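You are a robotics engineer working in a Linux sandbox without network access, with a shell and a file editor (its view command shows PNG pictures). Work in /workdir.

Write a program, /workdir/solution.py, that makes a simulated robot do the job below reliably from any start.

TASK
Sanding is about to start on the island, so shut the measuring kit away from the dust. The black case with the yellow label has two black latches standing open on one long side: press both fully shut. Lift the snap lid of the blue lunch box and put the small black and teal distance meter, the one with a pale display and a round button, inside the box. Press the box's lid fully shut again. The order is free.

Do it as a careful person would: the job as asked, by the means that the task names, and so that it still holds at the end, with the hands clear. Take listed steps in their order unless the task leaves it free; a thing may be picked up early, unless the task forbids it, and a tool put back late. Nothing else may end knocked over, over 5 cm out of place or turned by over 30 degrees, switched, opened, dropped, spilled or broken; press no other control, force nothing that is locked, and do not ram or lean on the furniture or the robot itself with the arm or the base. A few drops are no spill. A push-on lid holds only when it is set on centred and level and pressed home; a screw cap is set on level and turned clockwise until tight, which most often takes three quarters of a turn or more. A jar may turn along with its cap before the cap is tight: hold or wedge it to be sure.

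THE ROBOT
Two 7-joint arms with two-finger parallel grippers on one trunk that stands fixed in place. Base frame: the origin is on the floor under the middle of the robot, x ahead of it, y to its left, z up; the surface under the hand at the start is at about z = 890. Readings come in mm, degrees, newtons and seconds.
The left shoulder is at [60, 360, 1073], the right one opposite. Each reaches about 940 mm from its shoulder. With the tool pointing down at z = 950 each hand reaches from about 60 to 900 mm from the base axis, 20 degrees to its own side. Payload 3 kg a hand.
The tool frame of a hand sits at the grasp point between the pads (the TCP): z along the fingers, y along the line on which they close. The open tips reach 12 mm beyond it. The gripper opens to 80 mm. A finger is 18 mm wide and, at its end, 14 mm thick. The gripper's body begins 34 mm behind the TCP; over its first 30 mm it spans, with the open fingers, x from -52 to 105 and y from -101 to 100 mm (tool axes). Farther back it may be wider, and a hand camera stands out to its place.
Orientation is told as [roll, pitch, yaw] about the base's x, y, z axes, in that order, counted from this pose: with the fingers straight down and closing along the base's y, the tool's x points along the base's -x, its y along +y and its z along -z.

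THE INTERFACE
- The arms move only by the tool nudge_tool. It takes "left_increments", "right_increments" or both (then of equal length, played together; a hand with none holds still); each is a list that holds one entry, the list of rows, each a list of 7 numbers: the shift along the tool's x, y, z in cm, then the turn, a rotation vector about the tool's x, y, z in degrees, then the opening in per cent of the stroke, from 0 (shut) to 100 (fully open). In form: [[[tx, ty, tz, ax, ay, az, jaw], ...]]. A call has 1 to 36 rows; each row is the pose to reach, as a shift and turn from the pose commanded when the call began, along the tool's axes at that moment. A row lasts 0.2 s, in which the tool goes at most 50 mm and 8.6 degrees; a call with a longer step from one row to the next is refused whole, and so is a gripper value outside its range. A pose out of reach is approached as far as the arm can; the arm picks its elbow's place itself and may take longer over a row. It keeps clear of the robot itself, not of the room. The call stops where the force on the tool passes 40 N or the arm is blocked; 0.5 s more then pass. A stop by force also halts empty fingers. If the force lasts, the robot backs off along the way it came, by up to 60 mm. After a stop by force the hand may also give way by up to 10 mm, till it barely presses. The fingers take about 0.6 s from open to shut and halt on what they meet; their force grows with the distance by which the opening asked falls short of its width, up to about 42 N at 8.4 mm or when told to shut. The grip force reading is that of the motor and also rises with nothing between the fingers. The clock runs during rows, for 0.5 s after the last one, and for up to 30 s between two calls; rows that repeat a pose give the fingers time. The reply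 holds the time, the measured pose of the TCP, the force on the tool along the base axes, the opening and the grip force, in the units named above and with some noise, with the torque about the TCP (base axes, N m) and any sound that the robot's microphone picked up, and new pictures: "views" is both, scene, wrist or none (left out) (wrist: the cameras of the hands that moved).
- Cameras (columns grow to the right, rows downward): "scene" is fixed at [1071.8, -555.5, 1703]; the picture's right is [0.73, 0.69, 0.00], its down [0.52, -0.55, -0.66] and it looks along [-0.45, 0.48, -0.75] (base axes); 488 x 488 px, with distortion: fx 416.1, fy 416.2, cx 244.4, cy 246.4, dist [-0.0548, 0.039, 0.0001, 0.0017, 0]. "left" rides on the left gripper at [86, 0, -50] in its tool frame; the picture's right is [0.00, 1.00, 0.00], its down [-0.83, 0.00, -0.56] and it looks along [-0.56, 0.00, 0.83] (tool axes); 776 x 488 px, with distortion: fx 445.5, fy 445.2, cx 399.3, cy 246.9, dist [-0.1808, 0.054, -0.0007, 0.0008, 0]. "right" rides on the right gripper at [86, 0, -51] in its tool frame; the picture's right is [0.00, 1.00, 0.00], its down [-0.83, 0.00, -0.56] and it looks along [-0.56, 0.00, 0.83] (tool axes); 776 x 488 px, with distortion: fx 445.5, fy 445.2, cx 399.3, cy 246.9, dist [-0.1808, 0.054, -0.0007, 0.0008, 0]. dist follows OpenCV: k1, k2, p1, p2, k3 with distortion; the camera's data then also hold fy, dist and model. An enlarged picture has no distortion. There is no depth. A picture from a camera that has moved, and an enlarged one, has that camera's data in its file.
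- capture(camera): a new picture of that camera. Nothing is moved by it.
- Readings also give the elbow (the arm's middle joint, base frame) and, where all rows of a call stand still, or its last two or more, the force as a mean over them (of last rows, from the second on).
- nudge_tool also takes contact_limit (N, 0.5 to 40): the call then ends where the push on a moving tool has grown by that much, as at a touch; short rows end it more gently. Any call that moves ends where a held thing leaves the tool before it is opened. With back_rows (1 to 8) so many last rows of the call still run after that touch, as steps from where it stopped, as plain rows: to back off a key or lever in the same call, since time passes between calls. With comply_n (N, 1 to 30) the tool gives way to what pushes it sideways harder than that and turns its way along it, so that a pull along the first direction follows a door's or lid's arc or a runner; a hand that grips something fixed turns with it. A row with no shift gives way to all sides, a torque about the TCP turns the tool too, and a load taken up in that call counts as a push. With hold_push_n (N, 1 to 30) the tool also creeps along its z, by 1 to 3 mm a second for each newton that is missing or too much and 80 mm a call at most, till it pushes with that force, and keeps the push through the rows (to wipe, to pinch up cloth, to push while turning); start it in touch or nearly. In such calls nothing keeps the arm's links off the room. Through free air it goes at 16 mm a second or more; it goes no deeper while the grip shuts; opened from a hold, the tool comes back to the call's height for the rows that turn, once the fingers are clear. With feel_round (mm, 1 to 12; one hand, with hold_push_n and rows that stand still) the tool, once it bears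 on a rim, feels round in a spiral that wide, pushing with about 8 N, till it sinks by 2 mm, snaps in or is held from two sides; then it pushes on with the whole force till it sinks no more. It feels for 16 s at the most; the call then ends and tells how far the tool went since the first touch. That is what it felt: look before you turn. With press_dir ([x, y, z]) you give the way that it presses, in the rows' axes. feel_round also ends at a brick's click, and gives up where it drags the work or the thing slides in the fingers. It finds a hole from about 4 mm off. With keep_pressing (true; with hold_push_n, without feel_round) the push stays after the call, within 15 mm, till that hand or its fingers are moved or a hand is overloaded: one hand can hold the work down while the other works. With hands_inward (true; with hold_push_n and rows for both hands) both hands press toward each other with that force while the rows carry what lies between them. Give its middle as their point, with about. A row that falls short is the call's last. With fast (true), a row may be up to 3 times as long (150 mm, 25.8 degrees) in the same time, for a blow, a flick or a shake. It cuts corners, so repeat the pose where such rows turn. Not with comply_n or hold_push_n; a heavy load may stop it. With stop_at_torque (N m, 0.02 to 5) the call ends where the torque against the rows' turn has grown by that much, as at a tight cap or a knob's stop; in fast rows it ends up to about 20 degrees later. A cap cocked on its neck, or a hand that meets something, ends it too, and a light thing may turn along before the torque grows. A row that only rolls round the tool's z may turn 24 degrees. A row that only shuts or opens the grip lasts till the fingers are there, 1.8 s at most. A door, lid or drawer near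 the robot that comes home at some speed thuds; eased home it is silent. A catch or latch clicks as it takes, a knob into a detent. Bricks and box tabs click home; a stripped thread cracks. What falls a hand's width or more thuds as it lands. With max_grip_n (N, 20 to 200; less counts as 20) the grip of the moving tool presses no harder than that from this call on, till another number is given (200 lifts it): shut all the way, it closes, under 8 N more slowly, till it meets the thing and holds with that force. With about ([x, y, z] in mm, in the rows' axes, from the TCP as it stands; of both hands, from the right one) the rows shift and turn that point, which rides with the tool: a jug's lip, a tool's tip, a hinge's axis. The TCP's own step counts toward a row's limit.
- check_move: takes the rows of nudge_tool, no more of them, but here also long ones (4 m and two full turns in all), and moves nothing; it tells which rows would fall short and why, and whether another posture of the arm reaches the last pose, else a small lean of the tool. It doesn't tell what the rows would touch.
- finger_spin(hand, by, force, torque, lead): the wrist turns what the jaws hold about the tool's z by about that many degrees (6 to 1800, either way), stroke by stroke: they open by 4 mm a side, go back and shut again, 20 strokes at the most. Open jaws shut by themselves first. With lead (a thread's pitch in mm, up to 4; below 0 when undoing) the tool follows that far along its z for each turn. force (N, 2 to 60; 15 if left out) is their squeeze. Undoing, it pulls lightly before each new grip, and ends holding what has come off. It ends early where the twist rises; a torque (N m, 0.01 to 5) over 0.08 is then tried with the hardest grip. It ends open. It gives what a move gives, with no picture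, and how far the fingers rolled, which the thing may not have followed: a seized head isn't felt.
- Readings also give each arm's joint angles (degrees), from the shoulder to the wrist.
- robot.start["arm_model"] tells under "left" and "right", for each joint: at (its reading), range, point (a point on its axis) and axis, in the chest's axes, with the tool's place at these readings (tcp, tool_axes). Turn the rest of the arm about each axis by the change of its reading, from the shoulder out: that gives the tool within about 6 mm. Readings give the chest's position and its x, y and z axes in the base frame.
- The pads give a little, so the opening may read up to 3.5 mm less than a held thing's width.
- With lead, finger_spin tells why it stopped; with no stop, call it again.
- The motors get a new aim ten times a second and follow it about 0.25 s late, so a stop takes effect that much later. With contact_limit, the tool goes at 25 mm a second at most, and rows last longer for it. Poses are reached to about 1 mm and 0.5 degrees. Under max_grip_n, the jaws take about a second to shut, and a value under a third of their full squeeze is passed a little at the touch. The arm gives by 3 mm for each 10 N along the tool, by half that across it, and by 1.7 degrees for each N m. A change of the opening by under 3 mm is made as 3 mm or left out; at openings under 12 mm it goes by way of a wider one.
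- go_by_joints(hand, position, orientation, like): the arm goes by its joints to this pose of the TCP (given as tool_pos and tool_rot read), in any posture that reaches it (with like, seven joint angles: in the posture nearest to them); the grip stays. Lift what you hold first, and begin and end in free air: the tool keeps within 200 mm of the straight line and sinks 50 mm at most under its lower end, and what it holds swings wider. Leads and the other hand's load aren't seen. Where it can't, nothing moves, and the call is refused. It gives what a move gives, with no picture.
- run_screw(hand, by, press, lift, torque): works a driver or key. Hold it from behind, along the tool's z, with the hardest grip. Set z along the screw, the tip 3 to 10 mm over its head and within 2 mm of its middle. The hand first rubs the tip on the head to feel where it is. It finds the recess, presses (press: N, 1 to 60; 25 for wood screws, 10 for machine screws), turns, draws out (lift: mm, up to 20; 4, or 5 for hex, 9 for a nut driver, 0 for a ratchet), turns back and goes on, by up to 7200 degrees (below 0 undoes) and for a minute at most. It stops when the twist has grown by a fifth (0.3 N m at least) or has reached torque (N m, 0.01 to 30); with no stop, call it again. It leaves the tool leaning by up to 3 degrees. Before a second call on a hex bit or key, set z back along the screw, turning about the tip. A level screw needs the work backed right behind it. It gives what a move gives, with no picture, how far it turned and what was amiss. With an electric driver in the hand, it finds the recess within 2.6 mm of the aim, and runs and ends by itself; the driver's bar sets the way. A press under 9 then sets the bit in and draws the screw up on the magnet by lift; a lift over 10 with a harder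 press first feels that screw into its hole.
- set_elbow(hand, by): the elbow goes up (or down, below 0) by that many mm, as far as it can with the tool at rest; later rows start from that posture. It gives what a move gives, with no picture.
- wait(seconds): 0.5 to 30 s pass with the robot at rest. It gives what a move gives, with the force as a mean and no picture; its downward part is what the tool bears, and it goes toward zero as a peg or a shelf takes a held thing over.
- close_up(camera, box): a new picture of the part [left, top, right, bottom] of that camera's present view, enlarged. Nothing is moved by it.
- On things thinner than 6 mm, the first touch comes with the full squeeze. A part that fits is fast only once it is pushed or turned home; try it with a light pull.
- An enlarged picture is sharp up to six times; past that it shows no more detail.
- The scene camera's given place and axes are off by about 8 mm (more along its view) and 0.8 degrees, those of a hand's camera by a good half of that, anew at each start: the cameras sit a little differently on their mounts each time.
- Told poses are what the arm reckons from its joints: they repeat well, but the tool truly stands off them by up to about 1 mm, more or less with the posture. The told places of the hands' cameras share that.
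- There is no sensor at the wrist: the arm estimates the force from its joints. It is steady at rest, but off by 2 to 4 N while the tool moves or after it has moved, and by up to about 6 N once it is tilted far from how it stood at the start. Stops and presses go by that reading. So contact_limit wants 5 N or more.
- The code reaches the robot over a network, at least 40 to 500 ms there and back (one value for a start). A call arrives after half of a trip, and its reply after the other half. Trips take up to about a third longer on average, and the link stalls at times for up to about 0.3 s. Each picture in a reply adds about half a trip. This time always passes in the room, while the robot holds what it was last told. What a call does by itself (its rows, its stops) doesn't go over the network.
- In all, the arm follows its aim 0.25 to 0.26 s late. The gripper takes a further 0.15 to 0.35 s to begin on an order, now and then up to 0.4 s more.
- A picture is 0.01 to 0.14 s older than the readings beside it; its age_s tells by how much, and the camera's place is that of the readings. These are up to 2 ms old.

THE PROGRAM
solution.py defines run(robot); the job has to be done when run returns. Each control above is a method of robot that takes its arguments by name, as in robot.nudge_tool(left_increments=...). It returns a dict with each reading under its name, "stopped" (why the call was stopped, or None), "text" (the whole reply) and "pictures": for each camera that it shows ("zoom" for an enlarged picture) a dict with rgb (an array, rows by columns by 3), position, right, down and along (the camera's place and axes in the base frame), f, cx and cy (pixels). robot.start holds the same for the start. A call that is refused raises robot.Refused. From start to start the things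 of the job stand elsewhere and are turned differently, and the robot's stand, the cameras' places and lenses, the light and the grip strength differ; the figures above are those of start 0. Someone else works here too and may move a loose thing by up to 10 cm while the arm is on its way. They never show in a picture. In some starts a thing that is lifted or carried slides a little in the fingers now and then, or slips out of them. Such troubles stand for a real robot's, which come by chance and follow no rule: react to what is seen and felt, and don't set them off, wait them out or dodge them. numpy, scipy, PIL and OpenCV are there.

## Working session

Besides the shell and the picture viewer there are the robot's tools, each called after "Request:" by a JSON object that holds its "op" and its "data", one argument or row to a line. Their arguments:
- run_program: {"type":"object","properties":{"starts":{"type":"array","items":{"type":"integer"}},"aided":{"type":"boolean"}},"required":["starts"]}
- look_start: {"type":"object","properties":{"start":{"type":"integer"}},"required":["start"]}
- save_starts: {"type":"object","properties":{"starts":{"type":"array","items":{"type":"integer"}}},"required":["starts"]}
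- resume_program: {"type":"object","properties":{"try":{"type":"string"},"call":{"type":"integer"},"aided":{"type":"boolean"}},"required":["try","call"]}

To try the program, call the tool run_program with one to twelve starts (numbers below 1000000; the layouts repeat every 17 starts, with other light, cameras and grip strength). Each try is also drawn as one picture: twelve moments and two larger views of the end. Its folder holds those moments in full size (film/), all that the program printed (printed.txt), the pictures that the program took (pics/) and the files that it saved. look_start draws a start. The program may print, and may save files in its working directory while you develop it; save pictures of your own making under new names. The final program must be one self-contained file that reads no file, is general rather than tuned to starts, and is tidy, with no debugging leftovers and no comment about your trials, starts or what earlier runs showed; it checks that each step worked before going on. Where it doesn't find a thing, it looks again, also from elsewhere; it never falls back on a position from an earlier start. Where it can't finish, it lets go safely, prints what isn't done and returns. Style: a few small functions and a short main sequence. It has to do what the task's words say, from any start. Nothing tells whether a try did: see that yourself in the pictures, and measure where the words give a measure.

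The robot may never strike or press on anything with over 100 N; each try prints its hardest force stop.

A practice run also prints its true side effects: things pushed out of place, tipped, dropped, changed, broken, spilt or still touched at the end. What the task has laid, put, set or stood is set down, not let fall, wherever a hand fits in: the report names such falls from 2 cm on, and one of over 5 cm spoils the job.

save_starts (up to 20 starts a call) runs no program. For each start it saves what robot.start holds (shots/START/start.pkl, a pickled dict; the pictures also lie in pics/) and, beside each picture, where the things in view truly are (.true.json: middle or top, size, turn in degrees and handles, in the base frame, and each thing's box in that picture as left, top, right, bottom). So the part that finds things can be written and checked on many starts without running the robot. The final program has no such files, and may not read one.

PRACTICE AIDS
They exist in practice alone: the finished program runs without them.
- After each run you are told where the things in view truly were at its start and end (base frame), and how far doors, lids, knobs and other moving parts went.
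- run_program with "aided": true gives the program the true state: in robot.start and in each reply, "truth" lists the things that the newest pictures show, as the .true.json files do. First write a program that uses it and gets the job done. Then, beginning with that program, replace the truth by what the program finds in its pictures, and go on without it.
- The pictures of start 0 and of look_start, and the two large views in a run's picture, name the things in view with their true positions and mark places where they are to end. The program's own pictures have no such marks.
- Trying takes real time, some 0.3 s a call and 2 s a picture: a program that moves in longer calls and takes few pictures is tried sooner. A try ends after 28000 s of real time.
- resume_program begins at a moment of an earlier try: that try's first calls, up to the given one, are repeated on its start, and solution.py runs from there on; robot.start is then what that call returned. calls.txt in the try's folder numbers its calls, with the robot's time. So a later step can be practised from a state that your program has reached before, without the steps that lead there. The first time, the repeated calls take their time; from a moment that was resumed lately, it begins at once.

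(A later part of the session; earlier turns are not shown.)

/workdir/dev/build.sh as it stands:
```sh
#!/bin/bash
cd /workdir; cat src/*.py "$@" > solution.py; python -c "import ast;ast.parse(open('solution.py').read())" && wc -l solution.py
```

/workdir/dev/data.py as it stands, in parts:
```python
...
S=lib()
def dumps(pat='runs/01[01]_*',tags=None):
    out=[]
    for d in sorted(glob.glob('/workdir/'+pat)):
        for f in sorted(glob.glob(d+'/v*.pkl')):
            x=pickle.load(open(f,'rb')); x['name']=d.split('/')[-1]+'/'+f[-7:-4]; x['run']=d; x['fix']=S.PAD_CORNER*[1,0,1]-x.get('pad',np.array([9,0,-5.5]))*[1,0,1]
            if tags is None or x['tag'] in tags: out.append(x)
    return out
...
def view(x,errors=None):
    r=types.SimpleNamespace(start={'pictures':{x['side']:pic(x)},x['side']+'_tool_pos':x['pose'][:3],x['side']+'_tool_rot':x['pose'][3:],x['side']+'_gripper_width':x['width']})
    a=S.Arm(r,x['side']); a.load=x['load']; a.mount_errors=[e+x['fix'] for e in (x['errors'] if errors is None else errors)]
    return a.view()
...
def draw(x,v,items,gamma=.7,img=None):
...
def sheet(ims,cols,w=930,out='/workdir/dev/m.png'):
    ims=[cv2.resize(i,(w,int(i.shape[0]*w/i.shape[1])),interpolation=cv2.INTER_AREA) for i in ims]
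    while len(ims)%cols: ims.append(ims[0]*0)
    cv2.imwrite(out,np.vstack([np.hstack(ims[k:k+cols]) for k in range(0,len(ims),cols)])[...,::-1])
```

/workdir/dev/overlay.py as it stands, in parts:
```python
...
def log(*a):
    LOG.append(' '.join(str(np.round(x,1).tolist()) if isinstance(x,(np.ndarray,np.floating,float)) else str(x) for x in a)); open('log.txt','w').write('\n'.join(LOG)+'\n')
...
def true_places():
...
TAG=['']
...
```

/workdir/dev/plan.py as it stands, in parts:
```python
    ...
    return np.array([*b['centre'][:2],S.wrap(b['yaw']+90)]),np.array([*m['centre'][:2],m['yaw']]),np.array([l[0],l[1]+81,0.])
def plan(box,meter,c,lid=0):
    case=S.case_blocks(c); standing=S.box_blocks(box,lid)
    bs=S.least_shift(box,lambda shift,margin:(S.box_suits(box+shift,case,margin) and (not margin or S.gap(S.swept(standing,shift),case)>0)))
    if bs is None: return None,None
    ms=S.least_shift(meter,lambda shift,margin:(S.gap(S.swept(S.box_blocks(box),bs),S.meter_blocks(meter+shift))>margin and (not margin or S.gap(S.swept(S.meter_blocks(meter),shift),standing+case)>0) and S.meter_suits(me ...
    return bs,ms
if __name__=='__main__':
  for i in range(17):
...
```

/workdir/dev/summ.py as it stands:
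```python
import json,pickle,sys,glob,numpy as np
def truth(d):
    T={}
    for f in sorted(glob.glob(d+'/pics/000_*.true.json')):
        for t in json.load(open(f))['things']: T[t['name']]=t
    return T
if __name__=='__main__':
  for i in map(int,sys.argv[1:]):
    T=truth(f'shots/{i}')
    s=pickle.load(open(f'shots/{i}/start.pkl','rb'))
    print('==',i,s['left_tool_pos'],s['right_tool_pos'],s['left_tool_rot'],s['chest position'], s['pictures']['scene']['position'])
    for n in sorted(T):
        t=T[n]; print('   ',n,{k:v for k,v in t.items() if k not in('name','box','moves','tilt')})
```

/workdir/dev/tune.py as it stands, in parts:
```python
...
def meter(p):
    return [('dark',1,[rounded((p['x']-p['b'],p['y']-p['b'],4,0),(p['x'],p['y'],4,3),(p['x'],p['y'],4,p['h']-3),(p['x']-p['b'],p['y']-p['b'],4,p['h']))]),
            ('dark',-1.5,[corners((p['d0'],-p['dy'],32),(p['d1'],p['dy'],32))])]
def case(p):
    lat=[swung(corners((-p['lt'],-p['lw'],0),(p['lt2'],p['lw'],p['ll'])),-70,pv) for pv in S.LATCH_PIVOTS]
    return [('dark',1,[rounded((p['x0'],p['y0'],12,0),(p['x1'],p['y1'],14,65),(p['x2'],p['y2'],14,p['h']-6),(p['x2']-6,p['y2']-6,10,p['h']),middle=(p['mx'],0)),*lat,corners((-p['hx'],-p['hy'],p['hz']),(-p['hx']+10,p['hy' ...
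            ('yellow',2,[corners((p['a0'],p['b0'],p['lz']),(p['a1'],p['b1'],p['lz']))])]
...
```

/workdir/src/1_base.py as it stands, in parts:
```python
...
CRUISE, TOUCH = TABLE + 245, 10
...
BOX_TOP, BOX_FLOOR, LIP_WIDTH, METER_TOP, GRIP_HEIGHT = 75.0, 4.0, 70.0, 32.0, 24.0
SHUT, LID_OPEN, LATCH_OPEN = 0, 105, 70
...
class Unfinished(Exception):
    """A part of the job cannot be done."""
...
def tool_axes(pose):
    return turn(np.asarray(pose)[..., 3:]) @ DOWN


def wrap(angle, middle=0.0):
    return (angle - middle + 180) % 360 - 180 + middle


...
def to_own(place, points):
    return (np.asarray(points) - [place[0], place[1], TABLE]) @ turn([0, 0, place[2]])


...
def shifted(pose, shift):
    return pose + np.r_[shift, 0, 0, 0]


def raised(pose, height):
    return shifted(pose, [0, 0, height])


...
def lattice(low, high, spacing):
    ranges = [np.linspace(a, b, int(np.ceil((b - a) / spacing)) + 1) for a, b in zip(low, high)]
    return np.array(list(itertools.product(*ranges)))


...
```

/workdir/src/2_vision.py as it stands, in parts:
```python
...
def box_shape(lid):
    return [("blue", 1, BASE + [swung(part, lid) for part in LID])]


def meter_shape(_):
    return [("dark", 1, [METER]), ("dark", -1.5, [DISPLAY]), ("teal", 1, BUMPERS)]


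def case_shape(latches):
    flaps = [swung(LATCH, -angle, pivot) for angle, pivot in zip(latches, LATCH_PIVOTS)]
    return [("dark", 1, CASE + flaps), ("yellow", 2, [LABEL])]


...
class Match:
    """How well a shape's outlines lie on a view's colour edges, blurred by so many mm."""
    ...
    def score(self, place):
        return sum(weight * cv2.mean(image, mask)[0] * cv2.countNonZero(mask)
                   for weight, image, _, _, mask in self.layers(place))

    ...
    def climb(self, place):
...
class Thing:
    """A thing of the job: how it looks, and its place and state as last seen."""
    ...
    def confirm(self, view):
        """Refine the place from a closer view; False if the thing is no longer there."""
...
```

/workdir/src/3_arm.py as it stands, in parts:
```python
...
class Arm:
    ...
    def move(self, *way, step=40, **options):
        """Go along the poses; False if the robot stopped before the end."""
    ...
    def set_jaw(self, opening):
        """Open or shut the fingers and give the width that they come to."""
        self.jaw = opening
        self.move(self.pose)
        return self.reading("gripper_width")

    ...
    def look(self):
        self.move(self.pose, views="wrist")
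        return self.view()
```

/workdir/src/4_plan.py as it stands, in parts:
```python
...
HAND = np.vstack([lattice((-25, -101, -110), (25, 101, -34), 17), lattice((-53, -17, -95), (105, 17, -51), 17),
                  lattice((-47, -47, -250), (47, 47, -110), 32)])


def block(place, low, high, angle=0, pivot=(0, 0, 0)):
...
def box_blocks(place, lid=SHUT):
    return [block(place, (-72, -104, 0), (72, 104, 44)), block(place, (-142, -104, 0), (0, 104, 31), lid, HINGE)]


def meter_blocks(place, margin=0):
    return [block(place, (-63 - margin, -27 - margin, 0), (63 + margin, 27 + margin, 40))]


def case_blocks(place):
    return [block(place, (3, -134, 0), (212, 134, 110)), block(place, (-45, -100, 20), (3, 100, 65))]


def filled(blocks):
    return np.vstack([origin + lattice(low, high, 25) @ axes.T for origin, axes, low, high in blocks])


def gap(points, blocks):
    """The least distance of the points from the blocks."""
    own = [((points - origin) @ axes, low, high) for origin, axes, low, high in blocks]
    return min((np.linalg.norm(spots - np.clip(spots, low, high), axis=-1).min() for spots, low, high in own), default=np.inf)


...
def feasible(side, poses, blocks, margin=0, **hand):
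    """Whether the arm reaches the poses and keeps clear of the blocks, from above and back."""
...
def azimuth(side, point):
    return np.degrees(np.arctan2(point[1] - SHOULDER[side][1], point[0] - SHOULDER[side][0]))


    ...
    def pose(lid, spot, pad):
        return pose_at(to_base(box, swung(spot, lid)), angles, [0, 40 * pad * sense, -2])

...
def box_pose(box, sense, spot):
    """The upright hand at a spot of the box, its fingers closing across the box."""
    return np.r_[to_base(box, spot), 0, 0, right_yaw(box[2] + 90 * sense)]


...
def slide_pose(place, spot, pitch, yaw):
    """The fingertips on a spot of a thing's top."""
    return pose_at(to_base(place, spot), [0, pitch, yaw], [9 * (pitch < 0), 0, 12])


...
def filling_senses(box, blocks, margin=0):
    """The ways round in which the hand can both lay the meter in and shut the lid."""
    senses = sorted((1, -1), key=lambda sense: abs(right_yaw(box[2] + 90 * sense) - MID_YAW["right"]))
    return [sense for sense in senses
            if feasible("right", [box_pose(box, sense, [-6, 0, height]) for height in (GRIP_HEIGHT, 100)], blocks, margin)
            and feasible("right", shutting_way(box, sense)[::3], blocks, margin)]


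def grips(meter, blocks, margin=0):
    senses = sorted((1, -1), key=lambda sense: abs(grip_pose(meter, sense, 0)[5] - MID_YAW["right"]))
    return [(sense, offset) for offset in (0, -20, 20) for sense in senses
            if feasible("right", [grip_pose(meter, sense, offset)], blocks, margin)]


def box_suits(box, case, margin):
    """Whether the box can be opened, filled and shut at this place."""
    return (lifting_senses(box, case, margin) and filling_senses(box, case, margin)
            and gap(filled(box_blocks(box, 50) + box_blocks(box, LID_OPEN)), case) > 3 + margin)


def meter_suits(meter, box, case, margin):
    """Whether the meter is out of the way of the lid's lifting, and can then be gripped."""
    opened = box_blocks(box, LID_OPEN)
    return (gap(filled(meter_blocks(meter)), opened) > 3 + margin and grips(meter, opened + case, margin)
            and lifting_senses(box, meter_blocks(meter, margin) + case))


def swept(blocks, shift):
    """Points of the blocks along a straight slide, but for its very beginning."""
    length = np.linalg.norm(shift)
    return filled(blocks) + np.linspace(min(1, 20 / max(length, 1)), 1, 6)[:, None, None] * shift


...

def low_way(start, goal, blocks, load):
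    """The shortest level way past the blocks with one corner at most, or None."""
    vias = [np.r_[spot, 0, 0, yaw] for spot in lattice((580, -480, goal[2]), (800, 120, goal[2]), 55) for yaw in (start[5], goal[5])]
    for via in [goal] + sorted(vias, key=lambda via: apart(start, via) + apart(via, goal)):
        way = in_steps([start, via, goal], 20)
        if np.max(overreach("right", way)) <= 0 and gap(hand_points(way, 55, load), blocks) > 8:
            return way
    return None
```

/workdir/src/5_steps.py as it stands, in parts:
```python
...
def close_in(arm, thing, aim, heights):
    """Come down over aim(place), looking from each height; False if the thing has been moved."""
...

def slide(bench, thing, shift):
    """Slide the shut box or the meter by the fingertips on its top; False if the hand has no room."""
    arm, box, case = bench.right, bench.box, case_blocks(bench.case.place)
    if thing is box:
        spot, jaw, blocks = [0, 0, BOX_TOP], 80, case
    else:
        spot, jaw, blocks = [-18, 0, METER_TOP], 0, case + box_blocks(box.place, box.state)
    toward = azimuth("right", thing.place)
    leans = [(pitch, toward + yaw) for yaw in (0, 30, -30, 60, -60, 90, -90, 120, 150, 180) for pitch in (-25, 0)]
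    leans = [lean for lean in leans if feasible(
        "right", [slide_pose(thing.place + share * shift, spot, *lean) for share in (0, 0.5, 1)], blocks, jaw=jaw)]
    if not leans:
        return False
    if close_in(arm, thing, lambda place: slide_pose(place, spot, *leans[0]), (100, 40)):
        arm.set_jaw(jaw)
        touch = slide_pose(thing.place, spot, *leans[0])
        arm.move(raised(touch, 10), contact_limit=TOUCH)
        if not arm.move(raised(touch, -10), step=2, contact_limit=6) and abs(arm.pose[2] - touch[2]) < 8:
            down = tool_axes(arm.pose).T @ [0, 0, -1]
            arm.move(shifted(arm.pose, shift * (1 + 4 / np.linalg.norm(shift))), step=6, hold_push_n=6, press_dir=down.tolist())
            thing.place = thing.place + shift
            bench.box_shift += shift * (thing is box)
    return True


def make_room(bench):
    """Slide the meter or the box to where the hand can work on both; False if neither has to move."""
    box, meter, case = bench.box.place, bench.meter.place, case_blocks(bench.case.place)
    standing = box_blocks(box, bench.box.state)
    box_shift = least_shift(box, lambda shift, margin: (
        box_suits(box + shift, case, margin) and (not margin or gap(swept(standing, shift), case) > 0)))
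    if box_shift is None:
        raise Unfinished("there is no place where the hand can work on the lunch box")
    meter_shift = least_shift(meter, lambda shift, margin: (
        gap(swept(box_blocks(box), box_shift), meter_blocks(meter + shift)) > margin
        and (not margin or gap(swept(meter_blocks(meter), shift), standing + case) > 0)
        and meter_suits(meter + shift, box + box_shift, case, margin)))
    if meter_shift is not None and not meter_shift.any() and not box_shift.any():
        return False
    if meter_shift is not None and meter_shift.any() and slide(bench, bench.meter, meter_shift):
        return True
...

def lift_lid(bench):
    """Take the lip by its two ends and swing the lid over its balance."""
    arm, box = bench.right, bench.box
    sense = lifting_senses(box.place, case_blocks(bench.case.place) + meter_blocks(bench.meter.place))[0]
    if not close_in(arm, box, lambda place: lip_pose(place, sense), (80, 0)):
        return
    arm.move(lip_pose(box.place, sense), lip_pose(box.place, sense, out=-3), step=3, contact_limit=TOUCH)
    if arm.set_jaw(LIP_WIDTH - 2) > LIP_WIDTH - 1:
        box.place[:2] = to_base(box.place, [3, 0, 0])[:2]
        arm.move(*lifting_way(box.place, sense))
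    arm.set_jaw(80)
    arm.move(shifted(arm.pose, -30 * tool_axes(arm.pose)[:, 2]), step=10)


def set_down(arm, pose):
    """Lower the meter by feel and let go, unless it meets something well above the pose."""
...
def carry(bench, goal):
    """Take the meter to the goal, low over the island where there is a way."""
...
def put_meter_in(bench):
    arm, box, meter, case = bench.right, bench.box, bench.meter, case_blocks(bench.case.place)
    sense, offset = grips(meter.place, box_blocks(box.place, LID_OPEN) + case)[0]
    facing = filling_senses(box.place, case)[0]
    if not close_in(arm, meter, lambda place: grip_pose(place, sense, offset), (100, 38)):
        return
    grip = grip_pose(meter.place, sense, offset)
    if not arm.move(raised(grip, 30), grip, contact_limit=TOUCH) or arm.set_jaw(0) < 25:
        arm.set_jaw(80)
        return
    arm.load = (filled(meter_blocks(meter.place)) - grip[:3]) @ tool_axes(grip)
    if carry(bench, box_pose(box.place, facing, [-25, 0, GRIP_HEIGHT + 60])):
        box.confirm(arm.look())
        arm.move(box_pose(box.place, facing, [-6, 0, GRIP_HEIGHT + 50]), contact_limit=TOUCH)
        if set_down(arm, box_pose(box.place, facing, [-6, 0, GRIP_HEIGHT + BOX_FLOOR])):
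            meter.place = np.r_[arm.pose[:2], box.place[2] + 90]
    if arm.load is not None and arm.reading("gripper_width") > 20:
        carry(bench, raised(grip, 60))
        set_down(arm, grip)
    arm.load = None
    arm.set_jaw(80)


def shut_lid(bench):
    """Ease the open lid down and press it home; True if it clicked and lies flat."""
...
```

View /workdir/dev/m.png

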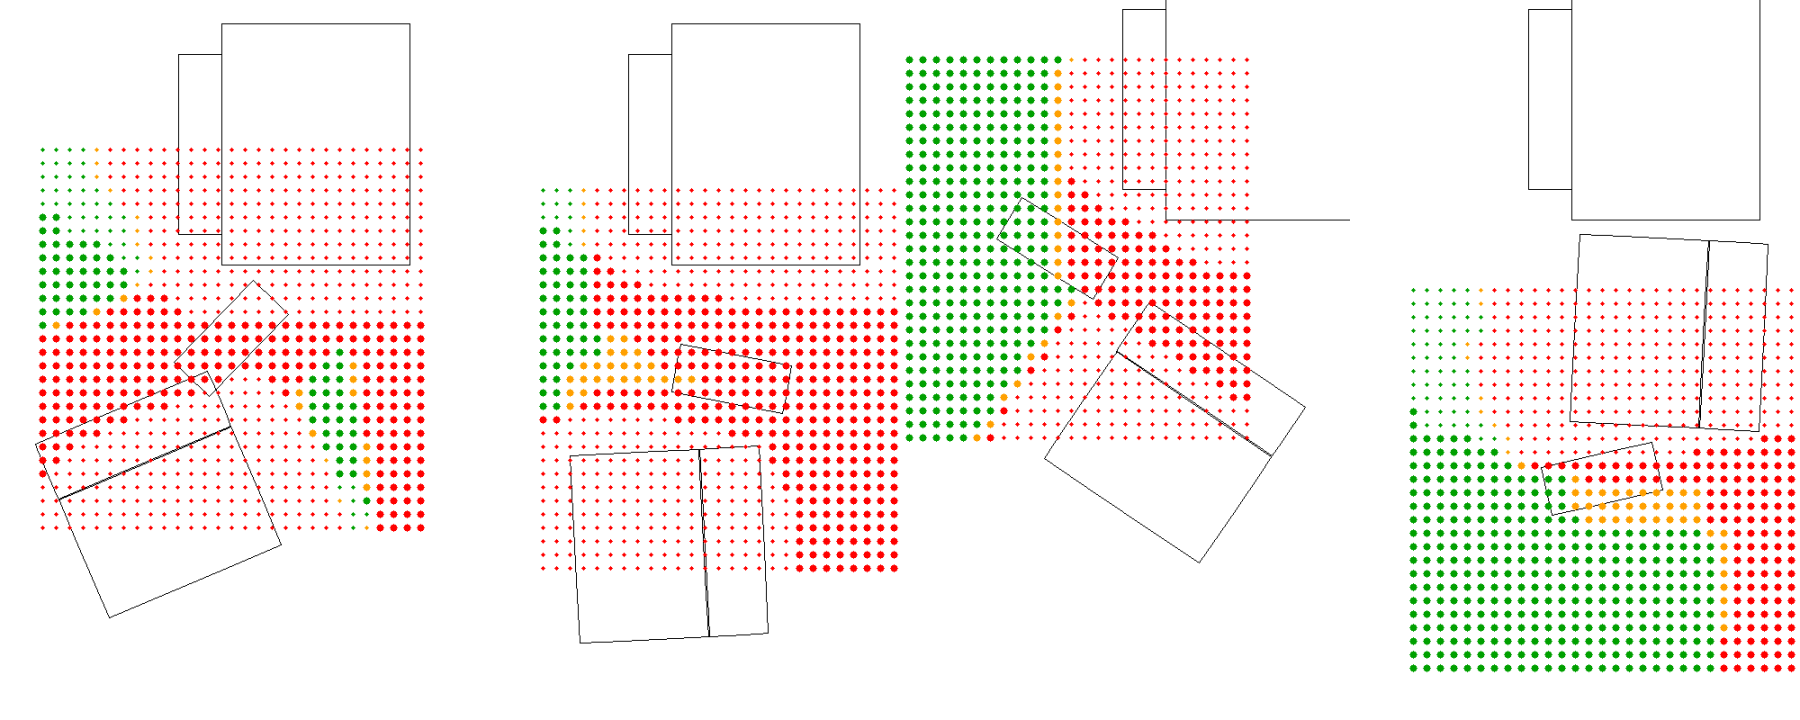

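```bash
cd /workdir && python - <<'E'
s=open('src/4_plan.py').read()
a=s.index("def swept("); b=s.index("def low_way")
s=s[:a]+'''def slide_leans(place, shift, spot, jaw, blocks):
    """The pitches and yaws at which the hand can slide a thing by that spot of its top."""
    leans = ((pitch, azimuth("right", place) + yaw) for yaw in (0, 30, -30, 60, -60, 90, -90, 120, 150, 180) for pitch in (-25, 0))
    return (lean for lean in leans
            if feasible("right", [slide_pose(place + share * shift, spot, *lean) for share in np.linspace(0, 1, 5)], blocks, jaw=jaw))


def swept(blocks, shift):
    """Points of the blocks along a straight slide, but for its very beginning."""
    return filled(blocks) + np.linspace(15 / max(np.linalg.norm(shift), 15), 1, 8)[:, None, None] * shift


def shifts(place, suits, grasp, outline, blocks):
    """The slides that bring a thing to a place that suits, shortest first; no slide if it suits where it is."""
    if suits(place, 0):
        yield np.zeros(3)
    for shift in sorted(lattice((-210, -210, 0), (210, 210, 0), 15), key=np.linalg.norm)[1:]:
        x, y, _ = place + shift
        if (min(place[0], 585) <= x <= max(place[0], 805) and y >= min(place[1], -420) and gap(swept(outline, shift), blocks) > 0
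                and suits(place + shift, 12) and any(slide_leans(place, shift, *grasp, blocks))):
            yield shift


def plan_slides(box, lid, meter, case):
    """How far to slide the meter, and then the box, so that the hand can work on both; None if it can't."""
    standing = box_blocks(box, lid)
    for box_shift in itertools.islice(shifts(box, lambda place, margin: box_suits(place, case, margin), BOX_GRASP, standing, case), 0, 200, 10):
        track = swept(standing, box_shift)

        def suits(place, margin):
            return gap(track, meter_blocks(place)) > margin and meter_suits(place, box + box_shift, case, margin)

        for meter_shift in shifts(meter, suits, METER_GRASP, meter_blocks(meter), standing + case):
            return meter_shift, box_shift
    return None


'''+s[b:]
s=s.replace('''                  lattice((-47, -47, -250), (47, 47, -110), 32)])
''','''                  lattice((-47, -47, -250), (47, 47, -110), 32)])
BOX_GRASP, METER_GRASP = ((0, 0, BOX_TOP), 80), ((-18, 0, METER_TOP), 0)
''')
s=s.replace("for offset in (0, -20, 20) for","for offset in (0, -15, 15, -30, 30) for")
open('src/4_plan.py','w').write(s)
s=open('src/5_steps.py').read()
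a=s.index("def slide(bench"); b=s.index("def lift_lid")
s=s[:a]+'''def slide(bench, thing, shift):
    """Slide the shut box or the meter by the fingertips on its top."""
    arm, blocks = bench.right, case_blocks(bench.case.place)
    spot, jaw = BOX_GRASP if thing is bench.box else METER_GRASP
    if thing is bench.meter:
        blocks += box_blocks(bench.box.place, bench.box.state)
    lean = next(slide_leans(thing.place, shift, spot, jaw, blocks), None)
    if lean is None:
        raise Unfinished(f"the hand has no room to slide the {thing.name}")
    if not close_in(arm, thing, lambda place: slide_pose(place, spot, *lean), (110, 50)):
        return
    arm.set_jaw(jaw)
    touch = slide_pose(thing.place, spot, *lean)
    arm.move(raised(touch, 10), contact_limit=TOUCH) and arm.move(raised(touch, -10), step=2, contact_limit=6)
    if abs(arm.pose[2] - touch[2]) < 7:
        down = tool_axes(arm.pose).T @ [0, 0, -1]
        arm.move(shifted(arm.pose, shift * (1 + 4 / np.linalg.norm(shift))), step=6, hold_push_n=6, press_dir=down.tolist())
        thing.place = thing.place + shift
        bench.box_shift += shift * (thing is bench.box)
    arm.move(raised(arm.pose, 40))
    arm.set_jaw(80)


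def make_room(bench):
    """Slide the meter or the box to where the hand can work on both; False if neither has to move."""
    box = bench.box
    plan = plan_slides(box.place, box.state, bench.meter.place, case_blocks(bench.case.place))
    if box.state == LID_OPEN and (plan is None or plan[1].any()):
        shut_lid(bench)
    elif plan is None:
        raise Unfinished("the hand has no room to work on the lunch box and the distance meter")
    elif plan[0].any():
        slide(bench, bench.meter, plan[0])
    elif plan[1].any():
        slide(bench, box, plan[1])
    else:
        return False
    return True


'''+s[b:]
open('src/5_steps.py','w').write(s)
s=open('dev/plan.py').read()
a=s.index("def plan("); b=s.index("if __name__")
s=s[:a]+'''def plan(box,meter,c,lid=0):
    p=S.plan_slides(box,lid,meter,S.case_blocks(c))
    return (None,None) if p is None else p[::-1]
'''+s[b:]
open('dev/plan.py','w').write(s)
E
cd dev; export OMP_NUM_THREADS=1 OPENBLAS_NUM_THREADS=1; python plan.py | cut -c1-130; python plan2.py
```

```text
0 box [0. 0.] meter [0. 0.] lift [1, -1] fill [1, -1] grip (1, 0) 5 low 13 latch [[0], [0]] 0.1
1 box [0. 0.] meter [0. 0.] lift [-1] fill [1, -1] grip (1, 0) 10 low 17 latch [[0], [0]] 0.1
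2 box [0. 0.] meter [0. 0.] lift [1, -1] fill [1, -1] grip (1, 0) 5 low 16 latch [[0], [0]] 0.1
3 box [0. 0.] meter [0. 0.] lift [1, -1] fill [1, -1] grip (-1, 0) 10 low 15 latch [[0], [0]] 0.1
4 box [0. 0.] meter [-105.   30.] lift [1, -1] fill [1, -1] grip (1, -15) 4 low 15 latch [[0], [0]] 2.2
5 box [0. 0.] meter [-15.   0.] lift [1, -1] fill [1] grip (1, 0) 10 low 10 latch [[0], [0]] 0.2
6 box [0. 0.] meter [0. 0.] lift [1] fill [-1, 1] grip (1, -15) 4 low 18 latch [[0], [0]] 0.2
7 box [0. 0.] meter [0. 0.] lift [1] fill [-1, 1] grip (1, 0) 5 low 14 latch [[0], [0]] 0.1
8 box [0. 0.] meter [0. 0.] lift [1, -1] fill [-1, 1] grip (-1, 0) 7 low None latch [[0], [0]] 0.7
9 box [0. 0.] meter [0. 0.] lift [1, -1] fill [1, -1] grip (1, 0) 10 low 24 latch [[0], [0]] 0.2
10 box [0. 0.] meter [0. 0.] lift [1] fill [1, -1] grip (-1, 0) 8 low 16 latch [[0], [0]] 0.1
11 box [0. 0.] meter [0. 0.] lift [1, -1] fill [1] grip (-1, 30) 2 low 11 latch [[0], [0]] 0.1
12 box [0. 0.] meter [0. 0.] lift [1, -1] fill [1] grip (-1, 0) 5 low 15 latch [[0], [0]] 0.1
13 box [0. 0.] meter [0. 0.] lift [1, -1] fill [1] grip (-1, 0) 8 low 16 latch [[0], [0]] 0.1
14 box [0. 0.] meter [0. 0.] lift [1, -1] fill [-1, 1] grip (1, 0) 5 low None latch [[0], [0]] 0.6
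15 box [0. 0.] meter [ 90. -60.] lift [1, -1] fill [-1] grip (1, 0) 5 low 15 latch [[0], [0]] 1.0
16 box [0. 0.] meter [0. 0.] lift [1, -1] fill [1] grip (-1, 0) 10 low 15 latch [[0], [0]] 0.1
fail 1 box slid 15 meter slid 61 tmax 59.0
[4, 'case', [53.0, -65.0, -14.0], None, None, [[0], [0]], 59.0]
```

```bash
cd /workdir && python - <<'E'
s=open('src/4_plan.py').read()
s=s.replace('''def shifts(place, suits, grasp, outline, blocks):
    """The slides that bring a thing to a place that suits, shortest first; no slide if it suits where it is."""
    if suits(place, 0):''','''def shifts(place, suits, margin, grasp, outline, blocks):
    """The slides that bring a thing to a place that suits, shortest first; no slide if it suits where it is."""
    if suits(place, margin):''').replace("suits(place + shift, 12)","suits(place + shift, margin + 8)")
a=s.index("def plan_slides"); b=s.index("def low_way")
s=s[:a]+'''def plan_slides(box, lid, meter, case):
    """How far to slide the meter, and then the box, so that the hand can work on both; None if it can't."""
    standing, slack = box_blocks(box, lid), 5 if lid == SHUT else 0
    box_shifts = shifts(box, lambda place, margin: box_suits(place, case, margin), slack, BOX_GRASP, standing, case)
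    for box_shift in itertools.islice(box_shifts, 0, 100, 10):
        track = swept(standing, box_shift)

        def suits(place, margin):
            return gap(track, meter_blocks(place)) > margin and meter_suits(place, box + box_shift, case, margin)

        for meter_shift in shifts(meter, suits, slack, METER_GRASP, meter_blocks(meter), standing + case):
            return meter_shift, box_shift
    return None


'''+s[b:]
s=s.replace("[box_pose(box, sense, [-6, 0, height]) for height in (GRIP_HEIGHT, 100)]","[box_pose(box, sense, [-6, y, GRIP_HEIGHT]) for y in (-15, 15)]")
open('src/4_plan.py','w').write(s)
s=open('src/5_steps.py').read()
s=s.replace('''    if carry(bench, box_pose(box.place, facing, [-25, 0, GRIP_HEIGHT + 60])):
        box.confirm(arm.look())
        arm.move(box_pose(box.place, facing, [-6, 0, GRIP_HEIGHT + 50]), contact_limit=TOUCH)
        if set_down(arm, box_pose(box.place, facing, [-6, 0, GRIP_HEIGHT + BOX_FLOOR])):''','''    aside = facing * sense * offset / 2
    if carry(bench, box_pose(box.place, facing, [-25, aside, GRIP_HEIGHT + 60])):
        box.confirm(arm.look())
        arm.move(box_pose(box.place, facing, [-6, aside, GRIP_HEIGHT + 55]), contact_limit=TOUCH)
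        if set_down(arm, box_pose(box.place, facing, [-6, aside, GRIP_HEIGHT + BOX_FLOOR])):''')
open('src/5_steps.py','w').write(s)
E
cat >> dev/overlay.py <<'E'
def _err(thing):
    k={'lunch box':'box','distance meter':'meter','case':'case'}[thing.name]; t=true_places().get(k)
    if t is None or thing.place is None: return ''
    return np.r_[to_own(t,[*thing.place[:2],0])[:2],wrap(thing.place[2]-t[2])]
FITS=[]
_fit=Thing.fit
def fit(self,*a):
    r=_fit(self,*a); FITS.append(r); return r
Thing.fit=fit
def _seeing(name):
    f=getattr(Thing,name)
    def g(self,view):
        FITS.clear(); ok=f(self,view); best=sorted(FITS,key=lambda r:-r[0])[:4]
        log('   *',name,'v%d'%DUMP[0],self.name,ok,self.place if self.place is not None else None,self.state,'ERR',_err(self),[(round(float(r[0]),1),round(float(r[1]),2),r[3]) for r in best]); return ok
    setattr(Thing,name,g)
_seeing('spot'); _seeing('confirm')
def _traced(name):
    f=globals()[name]
    def g(*a,**k):
        old=TAG[0]; TAG[0]=(old+'/' if name in('find','close_in') else '')+name
        if name not in('find','close_in'): log('>>',name,[np.round(x,1).tolist() if isinstance(x,np.ndarray) else x.name for x in a if isinstance(x,(np.ndarray,Thing))])
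        try: r=f(*a,**k)
        finally: TAG[0]=old
        if name!='find' and r is not None and not(name=='close_in' and r): log('<<',name,r)
        return r
    globals()[name]=g
for _n in('find','close_in','slide','lift_lid','put_meter_in','shut_lid','press_latch','return_box'): _traced(_n)
E
cat > dev/show.sh <<'E'
#!/bin/bash
# short log: steps, fits, stops, sounds
for d in "$@"; do echo "=== $d"; grep -E '^>>|^<<|\* |stopped|heard|reach' $d/log.txt | sed -E 's/stopped in row [0-9]+ \([a-z]+ hand\): the force on the tool changed by as much as was asked.*lies on[^[]*/TOUCH /; s/ err \[[^]]*\]//; s/ J7 [-0-9.]+//; s/distance meter/meter/; s/lunch box/box/' | cut -c1-${W:-190}; done
E
chmod +x dev/show.sh; cd dev; python plan.py | cut -c1-60; cd ..; dev/build.sh dev/overlay.py
```

```text
0 box [0. 0.] meter [0. 0.] lift [1, -1] fill [1, -1] grip (
1 box [0. 0.] meter [0. 0.] lift [-1] fill [1, -1] grip (1, 
2 box [0. 0.] meter [0. 0.] lift [1, -1] fill [1, -1] grip (
3 box [0. 0.] meter [0. 0.] lift [1, -1] fill [1, -1] grip (
4 box [0. 0.] meter [-120.   30.] lift [1, -1] fill [1, -1] 
5 box [0. 0.] meter [-15. -15.] lift [1, -1] fill [1] grip (
6 box [0. 0.] meter [0. 0.] lift [1] fill [-1, 1] grip (1, -
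7 box [0. 0.] meter [0. 0.] lift [1] fill [-1, 1] grip (1, 0
8 box [0. 0.] meter [0. 0.] lift [1, -1] fill [-1, 1] grip (
9 box [0. 0.] meter [0. 0.] lift [1, -1] fill [1, -1] grip (
10 box [0. 0.] meter [0. 0.] lift [1] fill [1, -1] grip (-1,
11 box [0. 0.] meter [-30. -15.] lift [1, -1] fill [1] grip 
12 box [0. 0.] meter [0. 0.] lift [1, -1] fill [1] grip (-1,
13 box [0. 0.] meter [0. 0.] lift [1, -1] fill [1] grip (-1,
14 box [0. 0.] meter [0. 0.] lift [1, -1] fill [-1, 1] grip 
15 box [0. 0.] meter [ 90. -60.] lift [1, -1] fill [-1] grip
16 box [0. 0.] meter [0. 0.] lift [1, -1] fill [1] grip (-1,
899 solution.py
```

Request:
{"op": "run_program", "data": {
  "starts": [0],
  "aided": true
}}

```text
start 0: the program ran to its end; ended at 214 s after 83 calls; force stops 0; side effects: none; picture: runs/013_start0/film.png
truly, at the start (base frame, mm): laser case left latch middle [723.0, 221.0, 942.0], turned to 70.0 degrees (shut 0.0, open 70.0); laser case right latch middle [723.0, 59.0, 942.0], turned to 70.0 degrees (shut 0.0, open 70.0); lunch box lid middle [770.0, -325.0, 957.0], turned to -0.0 degrees (shut 0.0, open 105.0); distance meter middle [685.0, -104.0, 906.0], turned 66.0 degrees; lunch box middle [773.0, -325.0, 911.0], turned -88.0 degrees; laser case lid middle [850.0, 140.0, 986.0], turned to -0.0 degrees (shut 0.0, open 105.0); laser case middle [836.0, 140.0, 922.0], turned -90.0 degrees
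truly, at the end (base frame, mm): laser case left latch middle [723.0, 221.0, 942.0], turned to 70.0 degrees (shut 0.0, open 70.0); laser case right latch middle [743.0, 59.0, 956.0], turned to 0.1 degrees (shut 0.0, open 70.0); lunch box lid middle [891.0, -323.0, 1000.0], turned to 105.0 degrees (shut 0.0, open 105.0); distance meter middle [685.0, -104.0, 906.0], turned 66.0 degrees; lunch box middle [779.0, -328.0, 911.0], turned -87.0 degrees
truly, parts that move: laser case left latch turns from 0 (shut) to 70 (open) degrees: 70 at the start, 70 to 70 on the way, 70 at the end; laser case right latch turns from 0 (shut) to 70 (open) degrees: 70 at the start, 0.1 to 70 on the way, 0.1 at the end; lunch box lid turns from 0 (shut) to 105 (open) degrees: -0 at the start, -0 to 105 on the way, 105 at the end; laser case lid turns from 0 (shut) to 105 (open) degrees: -0 at the start, -0 to -0 on the way, -0 at the end; distance meter measure button slides from 0 (shut) to 4 (open) mm: -0 at the start, -0 to -0 on the way, -0 at the end; third gable blank hole mark slides from 0 (shut) to 9 (open) mm: 0 at the start, 0 to 0 on the way, 0 at the end; second gable blank hole mark slides from 0 (shut) to 9 (open) mm: 0 at the start, 0 to 0 on the way, 0 at the end; first gable blank hole mark slides from 0 (shut) to 9 (open) mm: 0 at the start, 0 to 0 on the way, 0 at the end
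Not done (pack box): the lunch box was not found
Not done: the case's left latch is not shut
```

```bash
cd /workdir && dev/show.sh runs/013_start0
```

```text
=== runs/013_start0
   * spot v1 case True [745.3, 139.5, 0.8] (70, 70) ERR [3.3, -0.5, 0.8] [(127.8, 0.49, (70, 70)), (127.7, 0.49, (0, 70)), (122.5, 0.49, (0, 0)), (121.7, 0.48, (70, 0))]
   * spot v2 box True [773.4, -325.6, 2.6] 0 ERR [0.4, -0.7, 0.6] [(65.6, 0.49, 0), (47.3, 0.29, 105)]
   * spot v2 meter True [685.6, -105.1, 65.9] None ERR [-0.8, -1.0, -0.1] [(44.4, 0.21, None), (44.1, 0.21, None)]
   * spot v3 case True [744.1, 140.5, 360.6] (70, 70) ERR [2.1, 0.5, 0.6] [(159.6, 0.55, (70, 70)), (150.5, 0.54, (0, 70)), (147.7, 0.53, (70, 0)), (138.3, 0.52, (0, 0))]
   * spot v4 box True [773.6, -324.4, 2.0] 0 ERR [0.6, 0.6, -0.0] [(93.3, 0.67, 0), (32.5, 0.18, 105), (21.1, 0.2, 105), (21.0, 0.17, 105)]
   * spot v5 meter True [684.9, -106.6, 65.7] None ERR [-2.4, -1.0, -0.3] [(42.7, 0.25, None), (42.6, 0.24, None)]
>> lift_lid []
   * confirm v6 box True [772.6, -325.9, 2.4] 0 ERR [-0.4, -0.9, 0.4] [(77.2, 0.6, 0)]
   * confirm v7 box True [776.2, -328.5, 2.9] 0 ERR [3.1, -3.6, 0.8] [(46.6, 0.63, 0)]
   * spot v8 box False [779.2, -328.4, 2.9] 0 ERR [0.2, -0.4, -0.2] [(27.5, 0.13, 105), (25.0, 0.16, 0), (18.5, 0.12, 105), (17.5, 0.11, 0)]
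   * spot v9 box True [781.7, -331.3, 2.7] 105 ERR [2.6, -3.5, -0.3] [(108.3, 0.53, 105), (44.3, 0.33, 0)]
   * spot v10 box False [781.7, -331.3, 2.7] 105 ERR [2.6, -3.5, -0.3] [(27.4, 0.13, 105), (21.8, 0.16, 0), (20.7, 0.19, 105), (16.2, 0.14, 0)]
   * spot v11 box True [781.5, -334.7, 362.8] 105 ERR [2.1, -6.9, -0.1] [(90.6, 0.4, 105), (24.6, 0.18, 0)]
   * spot v12 box False [781.5, -334.7, 362.8] 105 ERR [2.1, -6.9, -0.1] [(27.3, 0.18, 0), (26.0, 0.14, 105), (18.5, 0.13, 105), (8.5, 0.05, 0)]
   * spot v13 box True [784.4, -335.0, 363.0] 105 ERR [5.1, -7.2, 0.0] [(65.6, 0.49, 105), (25.6, 0.22, 0)]
   * spot v14 box False [784.4, -335.0, 363.0] 105 ERR [5.1, -7.2, 0.0] [(23.2, 0.13, 105), (21.2, 0.15, 0), (16.6, 0.18, 105), (15.3, 0.1, 105)]
   * spot v15 box True [781.4, -329.3, 3.0] 105 ERR [2.4, -1.4, 0.0] [(109.3, 0.55, 105), (42.1, 0.32, 0)]
   * spot v16 box False [781.4, -329.3, 3.0] 105 ERR [2.4, -1.4, 0.0] [(29.5, 0.2, 0), (27.8, 0.14, 105), (18.4, 0.13, 105), (17.8, 0.12, 0)]
   * spot v17 box True [780.5, -330.3, 362.7] 105 ERR [1.4, -2.4, -0.3] [(119.1, 0.55, 105), (40.0, 0.28, 0)]
   * spot v18 box False [780.5, -330.3, 362.7] 105 ERR [1.4, -2.4, -0.3] [(23.9, 0.14, 105), (21.9, 0.16, 0), (16.5, 0.15, 105), (15.6, 0.13, 0)]
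   * spot v19 box True [783.4, -329.8, 2.7] 105 ERR [4.3, -2.1, -0.3] [(93.9, 0.53, 105), (12.0, 0.09, 0)]
   * spot v20 case True [743.7, 140.5, 0.3] (70, 70) ERR [1.7, 0.5, 0.3] [(162.9, 0.56, (70, 70)), (158.9, 0.57, (0, 70)), (150.8, 0.54, (70, 0)), (142.4, 0.54, (0, 0))]
>> press_latch [[0.0, 81.0, 45.0]]
   * confirm v21 case True [744.2, 140.0, 0.5] (70, 70) ERR [2.2, 0.0, 0.5] [(138.2, 0.55, (70, 70))]
   * confirm v22 case False [744.2, 140.0, 0.5] (70, 70) ERR [2.2, 0.0, 0.5] [(48.1, 0.23, (70, 70))]
<< close_in False
<< press_latch False
   * spot v23 case True [744.0, 140.4, 360.5] (70, 70) ERR [2.0, 0.4, 0.5] [(153.2, 0.52, (70, 70)), (146.0, 0.53, (0, 70)), (143.3, 0.52, (70, 0)), (133.5, 0.51, (0, 0))]
>> press_latch [[0.0, 81.0, 45.0]]
   * confirm v24 case True [744.2, 140.1, 360.5] (70, 70) ERR [2.2, 0.1, 0.5] [(142.4, 0.57, (70, 70))]
   * confirm v25 case False [744.2, 140.1, 360.5] (70, 70) ERR [2.2, 0.1, 0.5] [(42.4, 0.2, (70, 70))]
<< close_in False
<< press_latch False
   * spot v26 case True [744.2, 140.6, 0.6] (70, 70) ERR [2.2, 0.6, 0.6] [(158.9, 0.56, (70, 70)), (149.2, 0.55, (0, 70)), (148.2, 0.55, (70, 0)), (136.1, 0.53, (0, 0))]
>> press_latch [[0.0, 81.0, 45.0]]
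   * confirm v27 case True [744.0, 140.1, 0.4] (70, 70) ERR [2.0, 0.1, 0.4] [(142.8, 0.58, (70, 70))]
   * confirm v28 case False [744.0, 140.1, 0.4] (70, 70) ERR [2.0, 0.1, 0.4] [(44.7, 0.21, (70, 70))]
<< close_in False
<< press_latch False
   * spot v29 case True [744.2, 140.8, 360.3] (70, 70) ERR [2.2, 0.8, 0.3] [(157.0, 0.55, (70, 70)), (144.7, 0.53, (70, 0)), (144.6, 0.53, (0, 70)), (134.8, 0.52, (0, 0))]
>> press_latch [[0.0, 81.0, 45.0]]
   * confirm v30 case True [744.5, 139.8, 360.2] (70, 70) ERR [2.5, -0.2, 0.1] [(140.0, 0.56, (70, 70))]
   * confirm v31 case False [744.5, 139.8, 360.2] (70, 70) ERR [2.5, -0.2, 0.1] [(44.0, 0.22, (70, 70))]
<< close_in False
<< press_latch False
   * spot v32 case True [744.2, 140.7, 0.4] (70, 70) ERR [2.2, 0.7, 0.4] [(155.8, 0.53, (70, 70)), (146.2, 0.53, (0, 70)), (144.6, 0.53, (70, 0)), (135.2, 0.52, (0, 0))]
>> press_latch [[0.0, -81.0, 45.0]]
   * confirm v33 case True [743.5, 139.7, 0.2] (70, 70) ERR [1.5, -0.3, 0.2] [(133.8, 0.58, (70, 70))]
   * confirm v34 case True [748.2, 139.5, -1.6] (70, 70) ERR [6.2, -0.5, -1.7] [(45.9, 0.29, (70, 70))]
t 198.9 l n 21 aim [721.5, 59.2, 970.0, 0.0, -30.0, -1.7] F [-2.1, -1.3, 1.1] w 0.0 29.4   ['heard: click']
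<< press_latch True
   * spot v35 case True [744.1, 141.5, 0.2] (70, 0) ERR [1.1, 1.5, 0.2] [(151.0, 0.53, (70, 0)), (149.0, 0.51, (70, 70)), (142.1, 0.52, (0, 0)), (139.9, 0.5, (0, 70))]
```

```bash
cd /workdir/dev && cat > sv.py <<'E'
from data import *
# sv.py cols width run/num ...
cols,w=int(sys.argv[1]),int(sys.argv[2]); ims=[]
for a in sys.argv[3:]:
    run,nums=a.split('/'); D={x['name'][-3:]:x for x in dumps('runs/'+run)}
    for n in nums.split(','):
        x=D['%03d'%int(n)]; v=view(x); t=x['truth']; items=[]
        if 'box' in t: items.append((S.box_shape(t.get('lid',0)),t['box'],(255,0,0)))
        if 'meter' in t: items.append((S.meter_shape(None)[:2],t['meter'],(255,255,0)))
        if 'case' in t: items.append((S.case_shape([t.get('latch1',70),t.get('latch-1',70)]),t['case'],(0,255,0)))
        ims.append(draw(x,v,items))
sheet(ims,cols,w)
E
python sv.py 2 800 013_start0/7,8,22,35
```

```text
(no output)
```

View /workdir/dev/m.png

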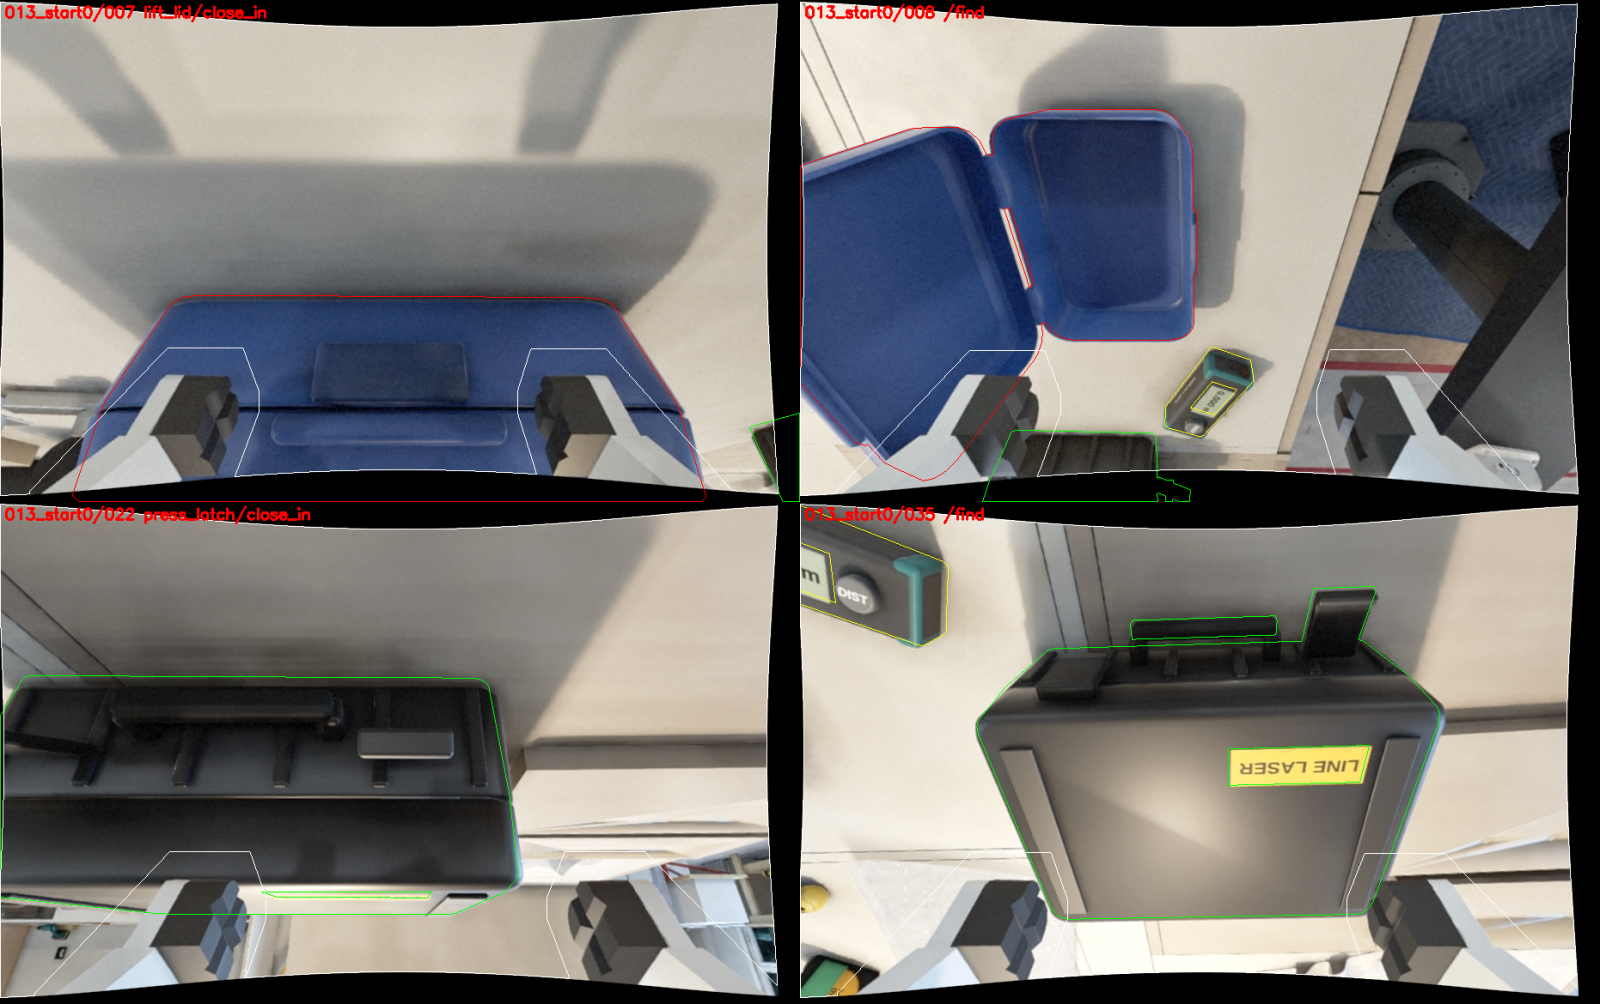

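```bash
cd /workdir/dev && cat > t5.py <<'E'
from data import *
x=[x for x in dumps('runs/013_start0') if x['name'].endswith('007')][0]; v=view(x); t=x['truth']['box']
for blur in(18,6,2):
    m=S.Match(v,S.box_shape(0),t,blur); p=m.climb(t.copy()); print(blur,m.blur,(p-t).round(1),m.score(t)/m.blur**2,m.score(p)/m.blur**2)
    print('  y',[round(m.score(t+[0,d,0])/m.blur**2,1) for d in range(-6,7)]); print('  x',[round(m.score(t+[d,0,0])/m.blur**2,1) for d in range(-6,7)])
im=m.images['blue'][0]; sheet([cv2.cvtColor(np.uint8(255*(im+.5)),cv2.COLOR_GRAY2RGB),cv2.cvtColor(np.uint8(255*v.maps['blue']),cv2.COLOR_GRAY2RGB)],2,700)
E
python t5.py
```

```text
18 39.76995124846153 [4.5 0.2 0. ] 0.0380442305619965 0.04053086257148942
  y [np.float64(0.0), np.float64(0.0), np.float64(0.0), np.float64(0.0), np.float64(0.0), np.float64(0.0), np.float64(0.0), np.float64(0.0), np.float64(0.0), np.float64(0.0), np.float64(0.0), np.float64(0.0), np.float64(0.0)]
  x [np.float64(0.0), np.float64(0.0), np.float64(0.0), np.float64(0.0), np.float64(0.0), np.float64(0.0), np.float64(0.0), np.float64(0.0), np.float64(0.0), np.float64(0.0), np.float64(0.0), np.float64(0.0), np.float64(0.0)]
6 13.256650416153844 [3.  0.9 0. ] 1.1498803395939323 1.2459563039703725
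  y [np.float64(0.7), np.float64(0.8), np.float64(0.8), np.float64(0.9), np.float64(1.0), np.float64(1.1), np.float64(1.1), np.float64(1.1), np.float64(1.0), np.float64(0.9), np.float64(0.8), np.float64(0.7), np.float64(0.7)]
  x [np.float64(0.4), np.float64(0.5), np.float64(0.6), np.float64(0.8), np.float64(0.9), np.float64(1.0), np.float64(1.1), np.float64(1.1), np.float64(1.2), np.float64(1.2), np.float64(1.1), np.float64(1.0), np.float64(0.9)]
2 4.418883472051282 [2.9 2.4 0.3] 29.632373860941108 45.730022637922204
  y [np.float64(11.5), np.float64(12.1), np.float64(13.3), np.float64(16.2), np.float64(21.9), np.float64(29.3), np.float64(29.6), np.float64(22.8), np.float64(18.3), np.float64(15.0), np.float64(13.9), np.float64(13.7), np.float64(13.7)]
  x [np.float64(1.8), np.float64(3.1), np.float64(6.0), np.float64(10.8), np.float64(18.8), np.float64(25.0), np.float64(29.6), np.float64(31.2), np.float64(37.0), np.float64(39.1), np.float64(32.1), np.float64(20.1), np.float64(12.2)]
```

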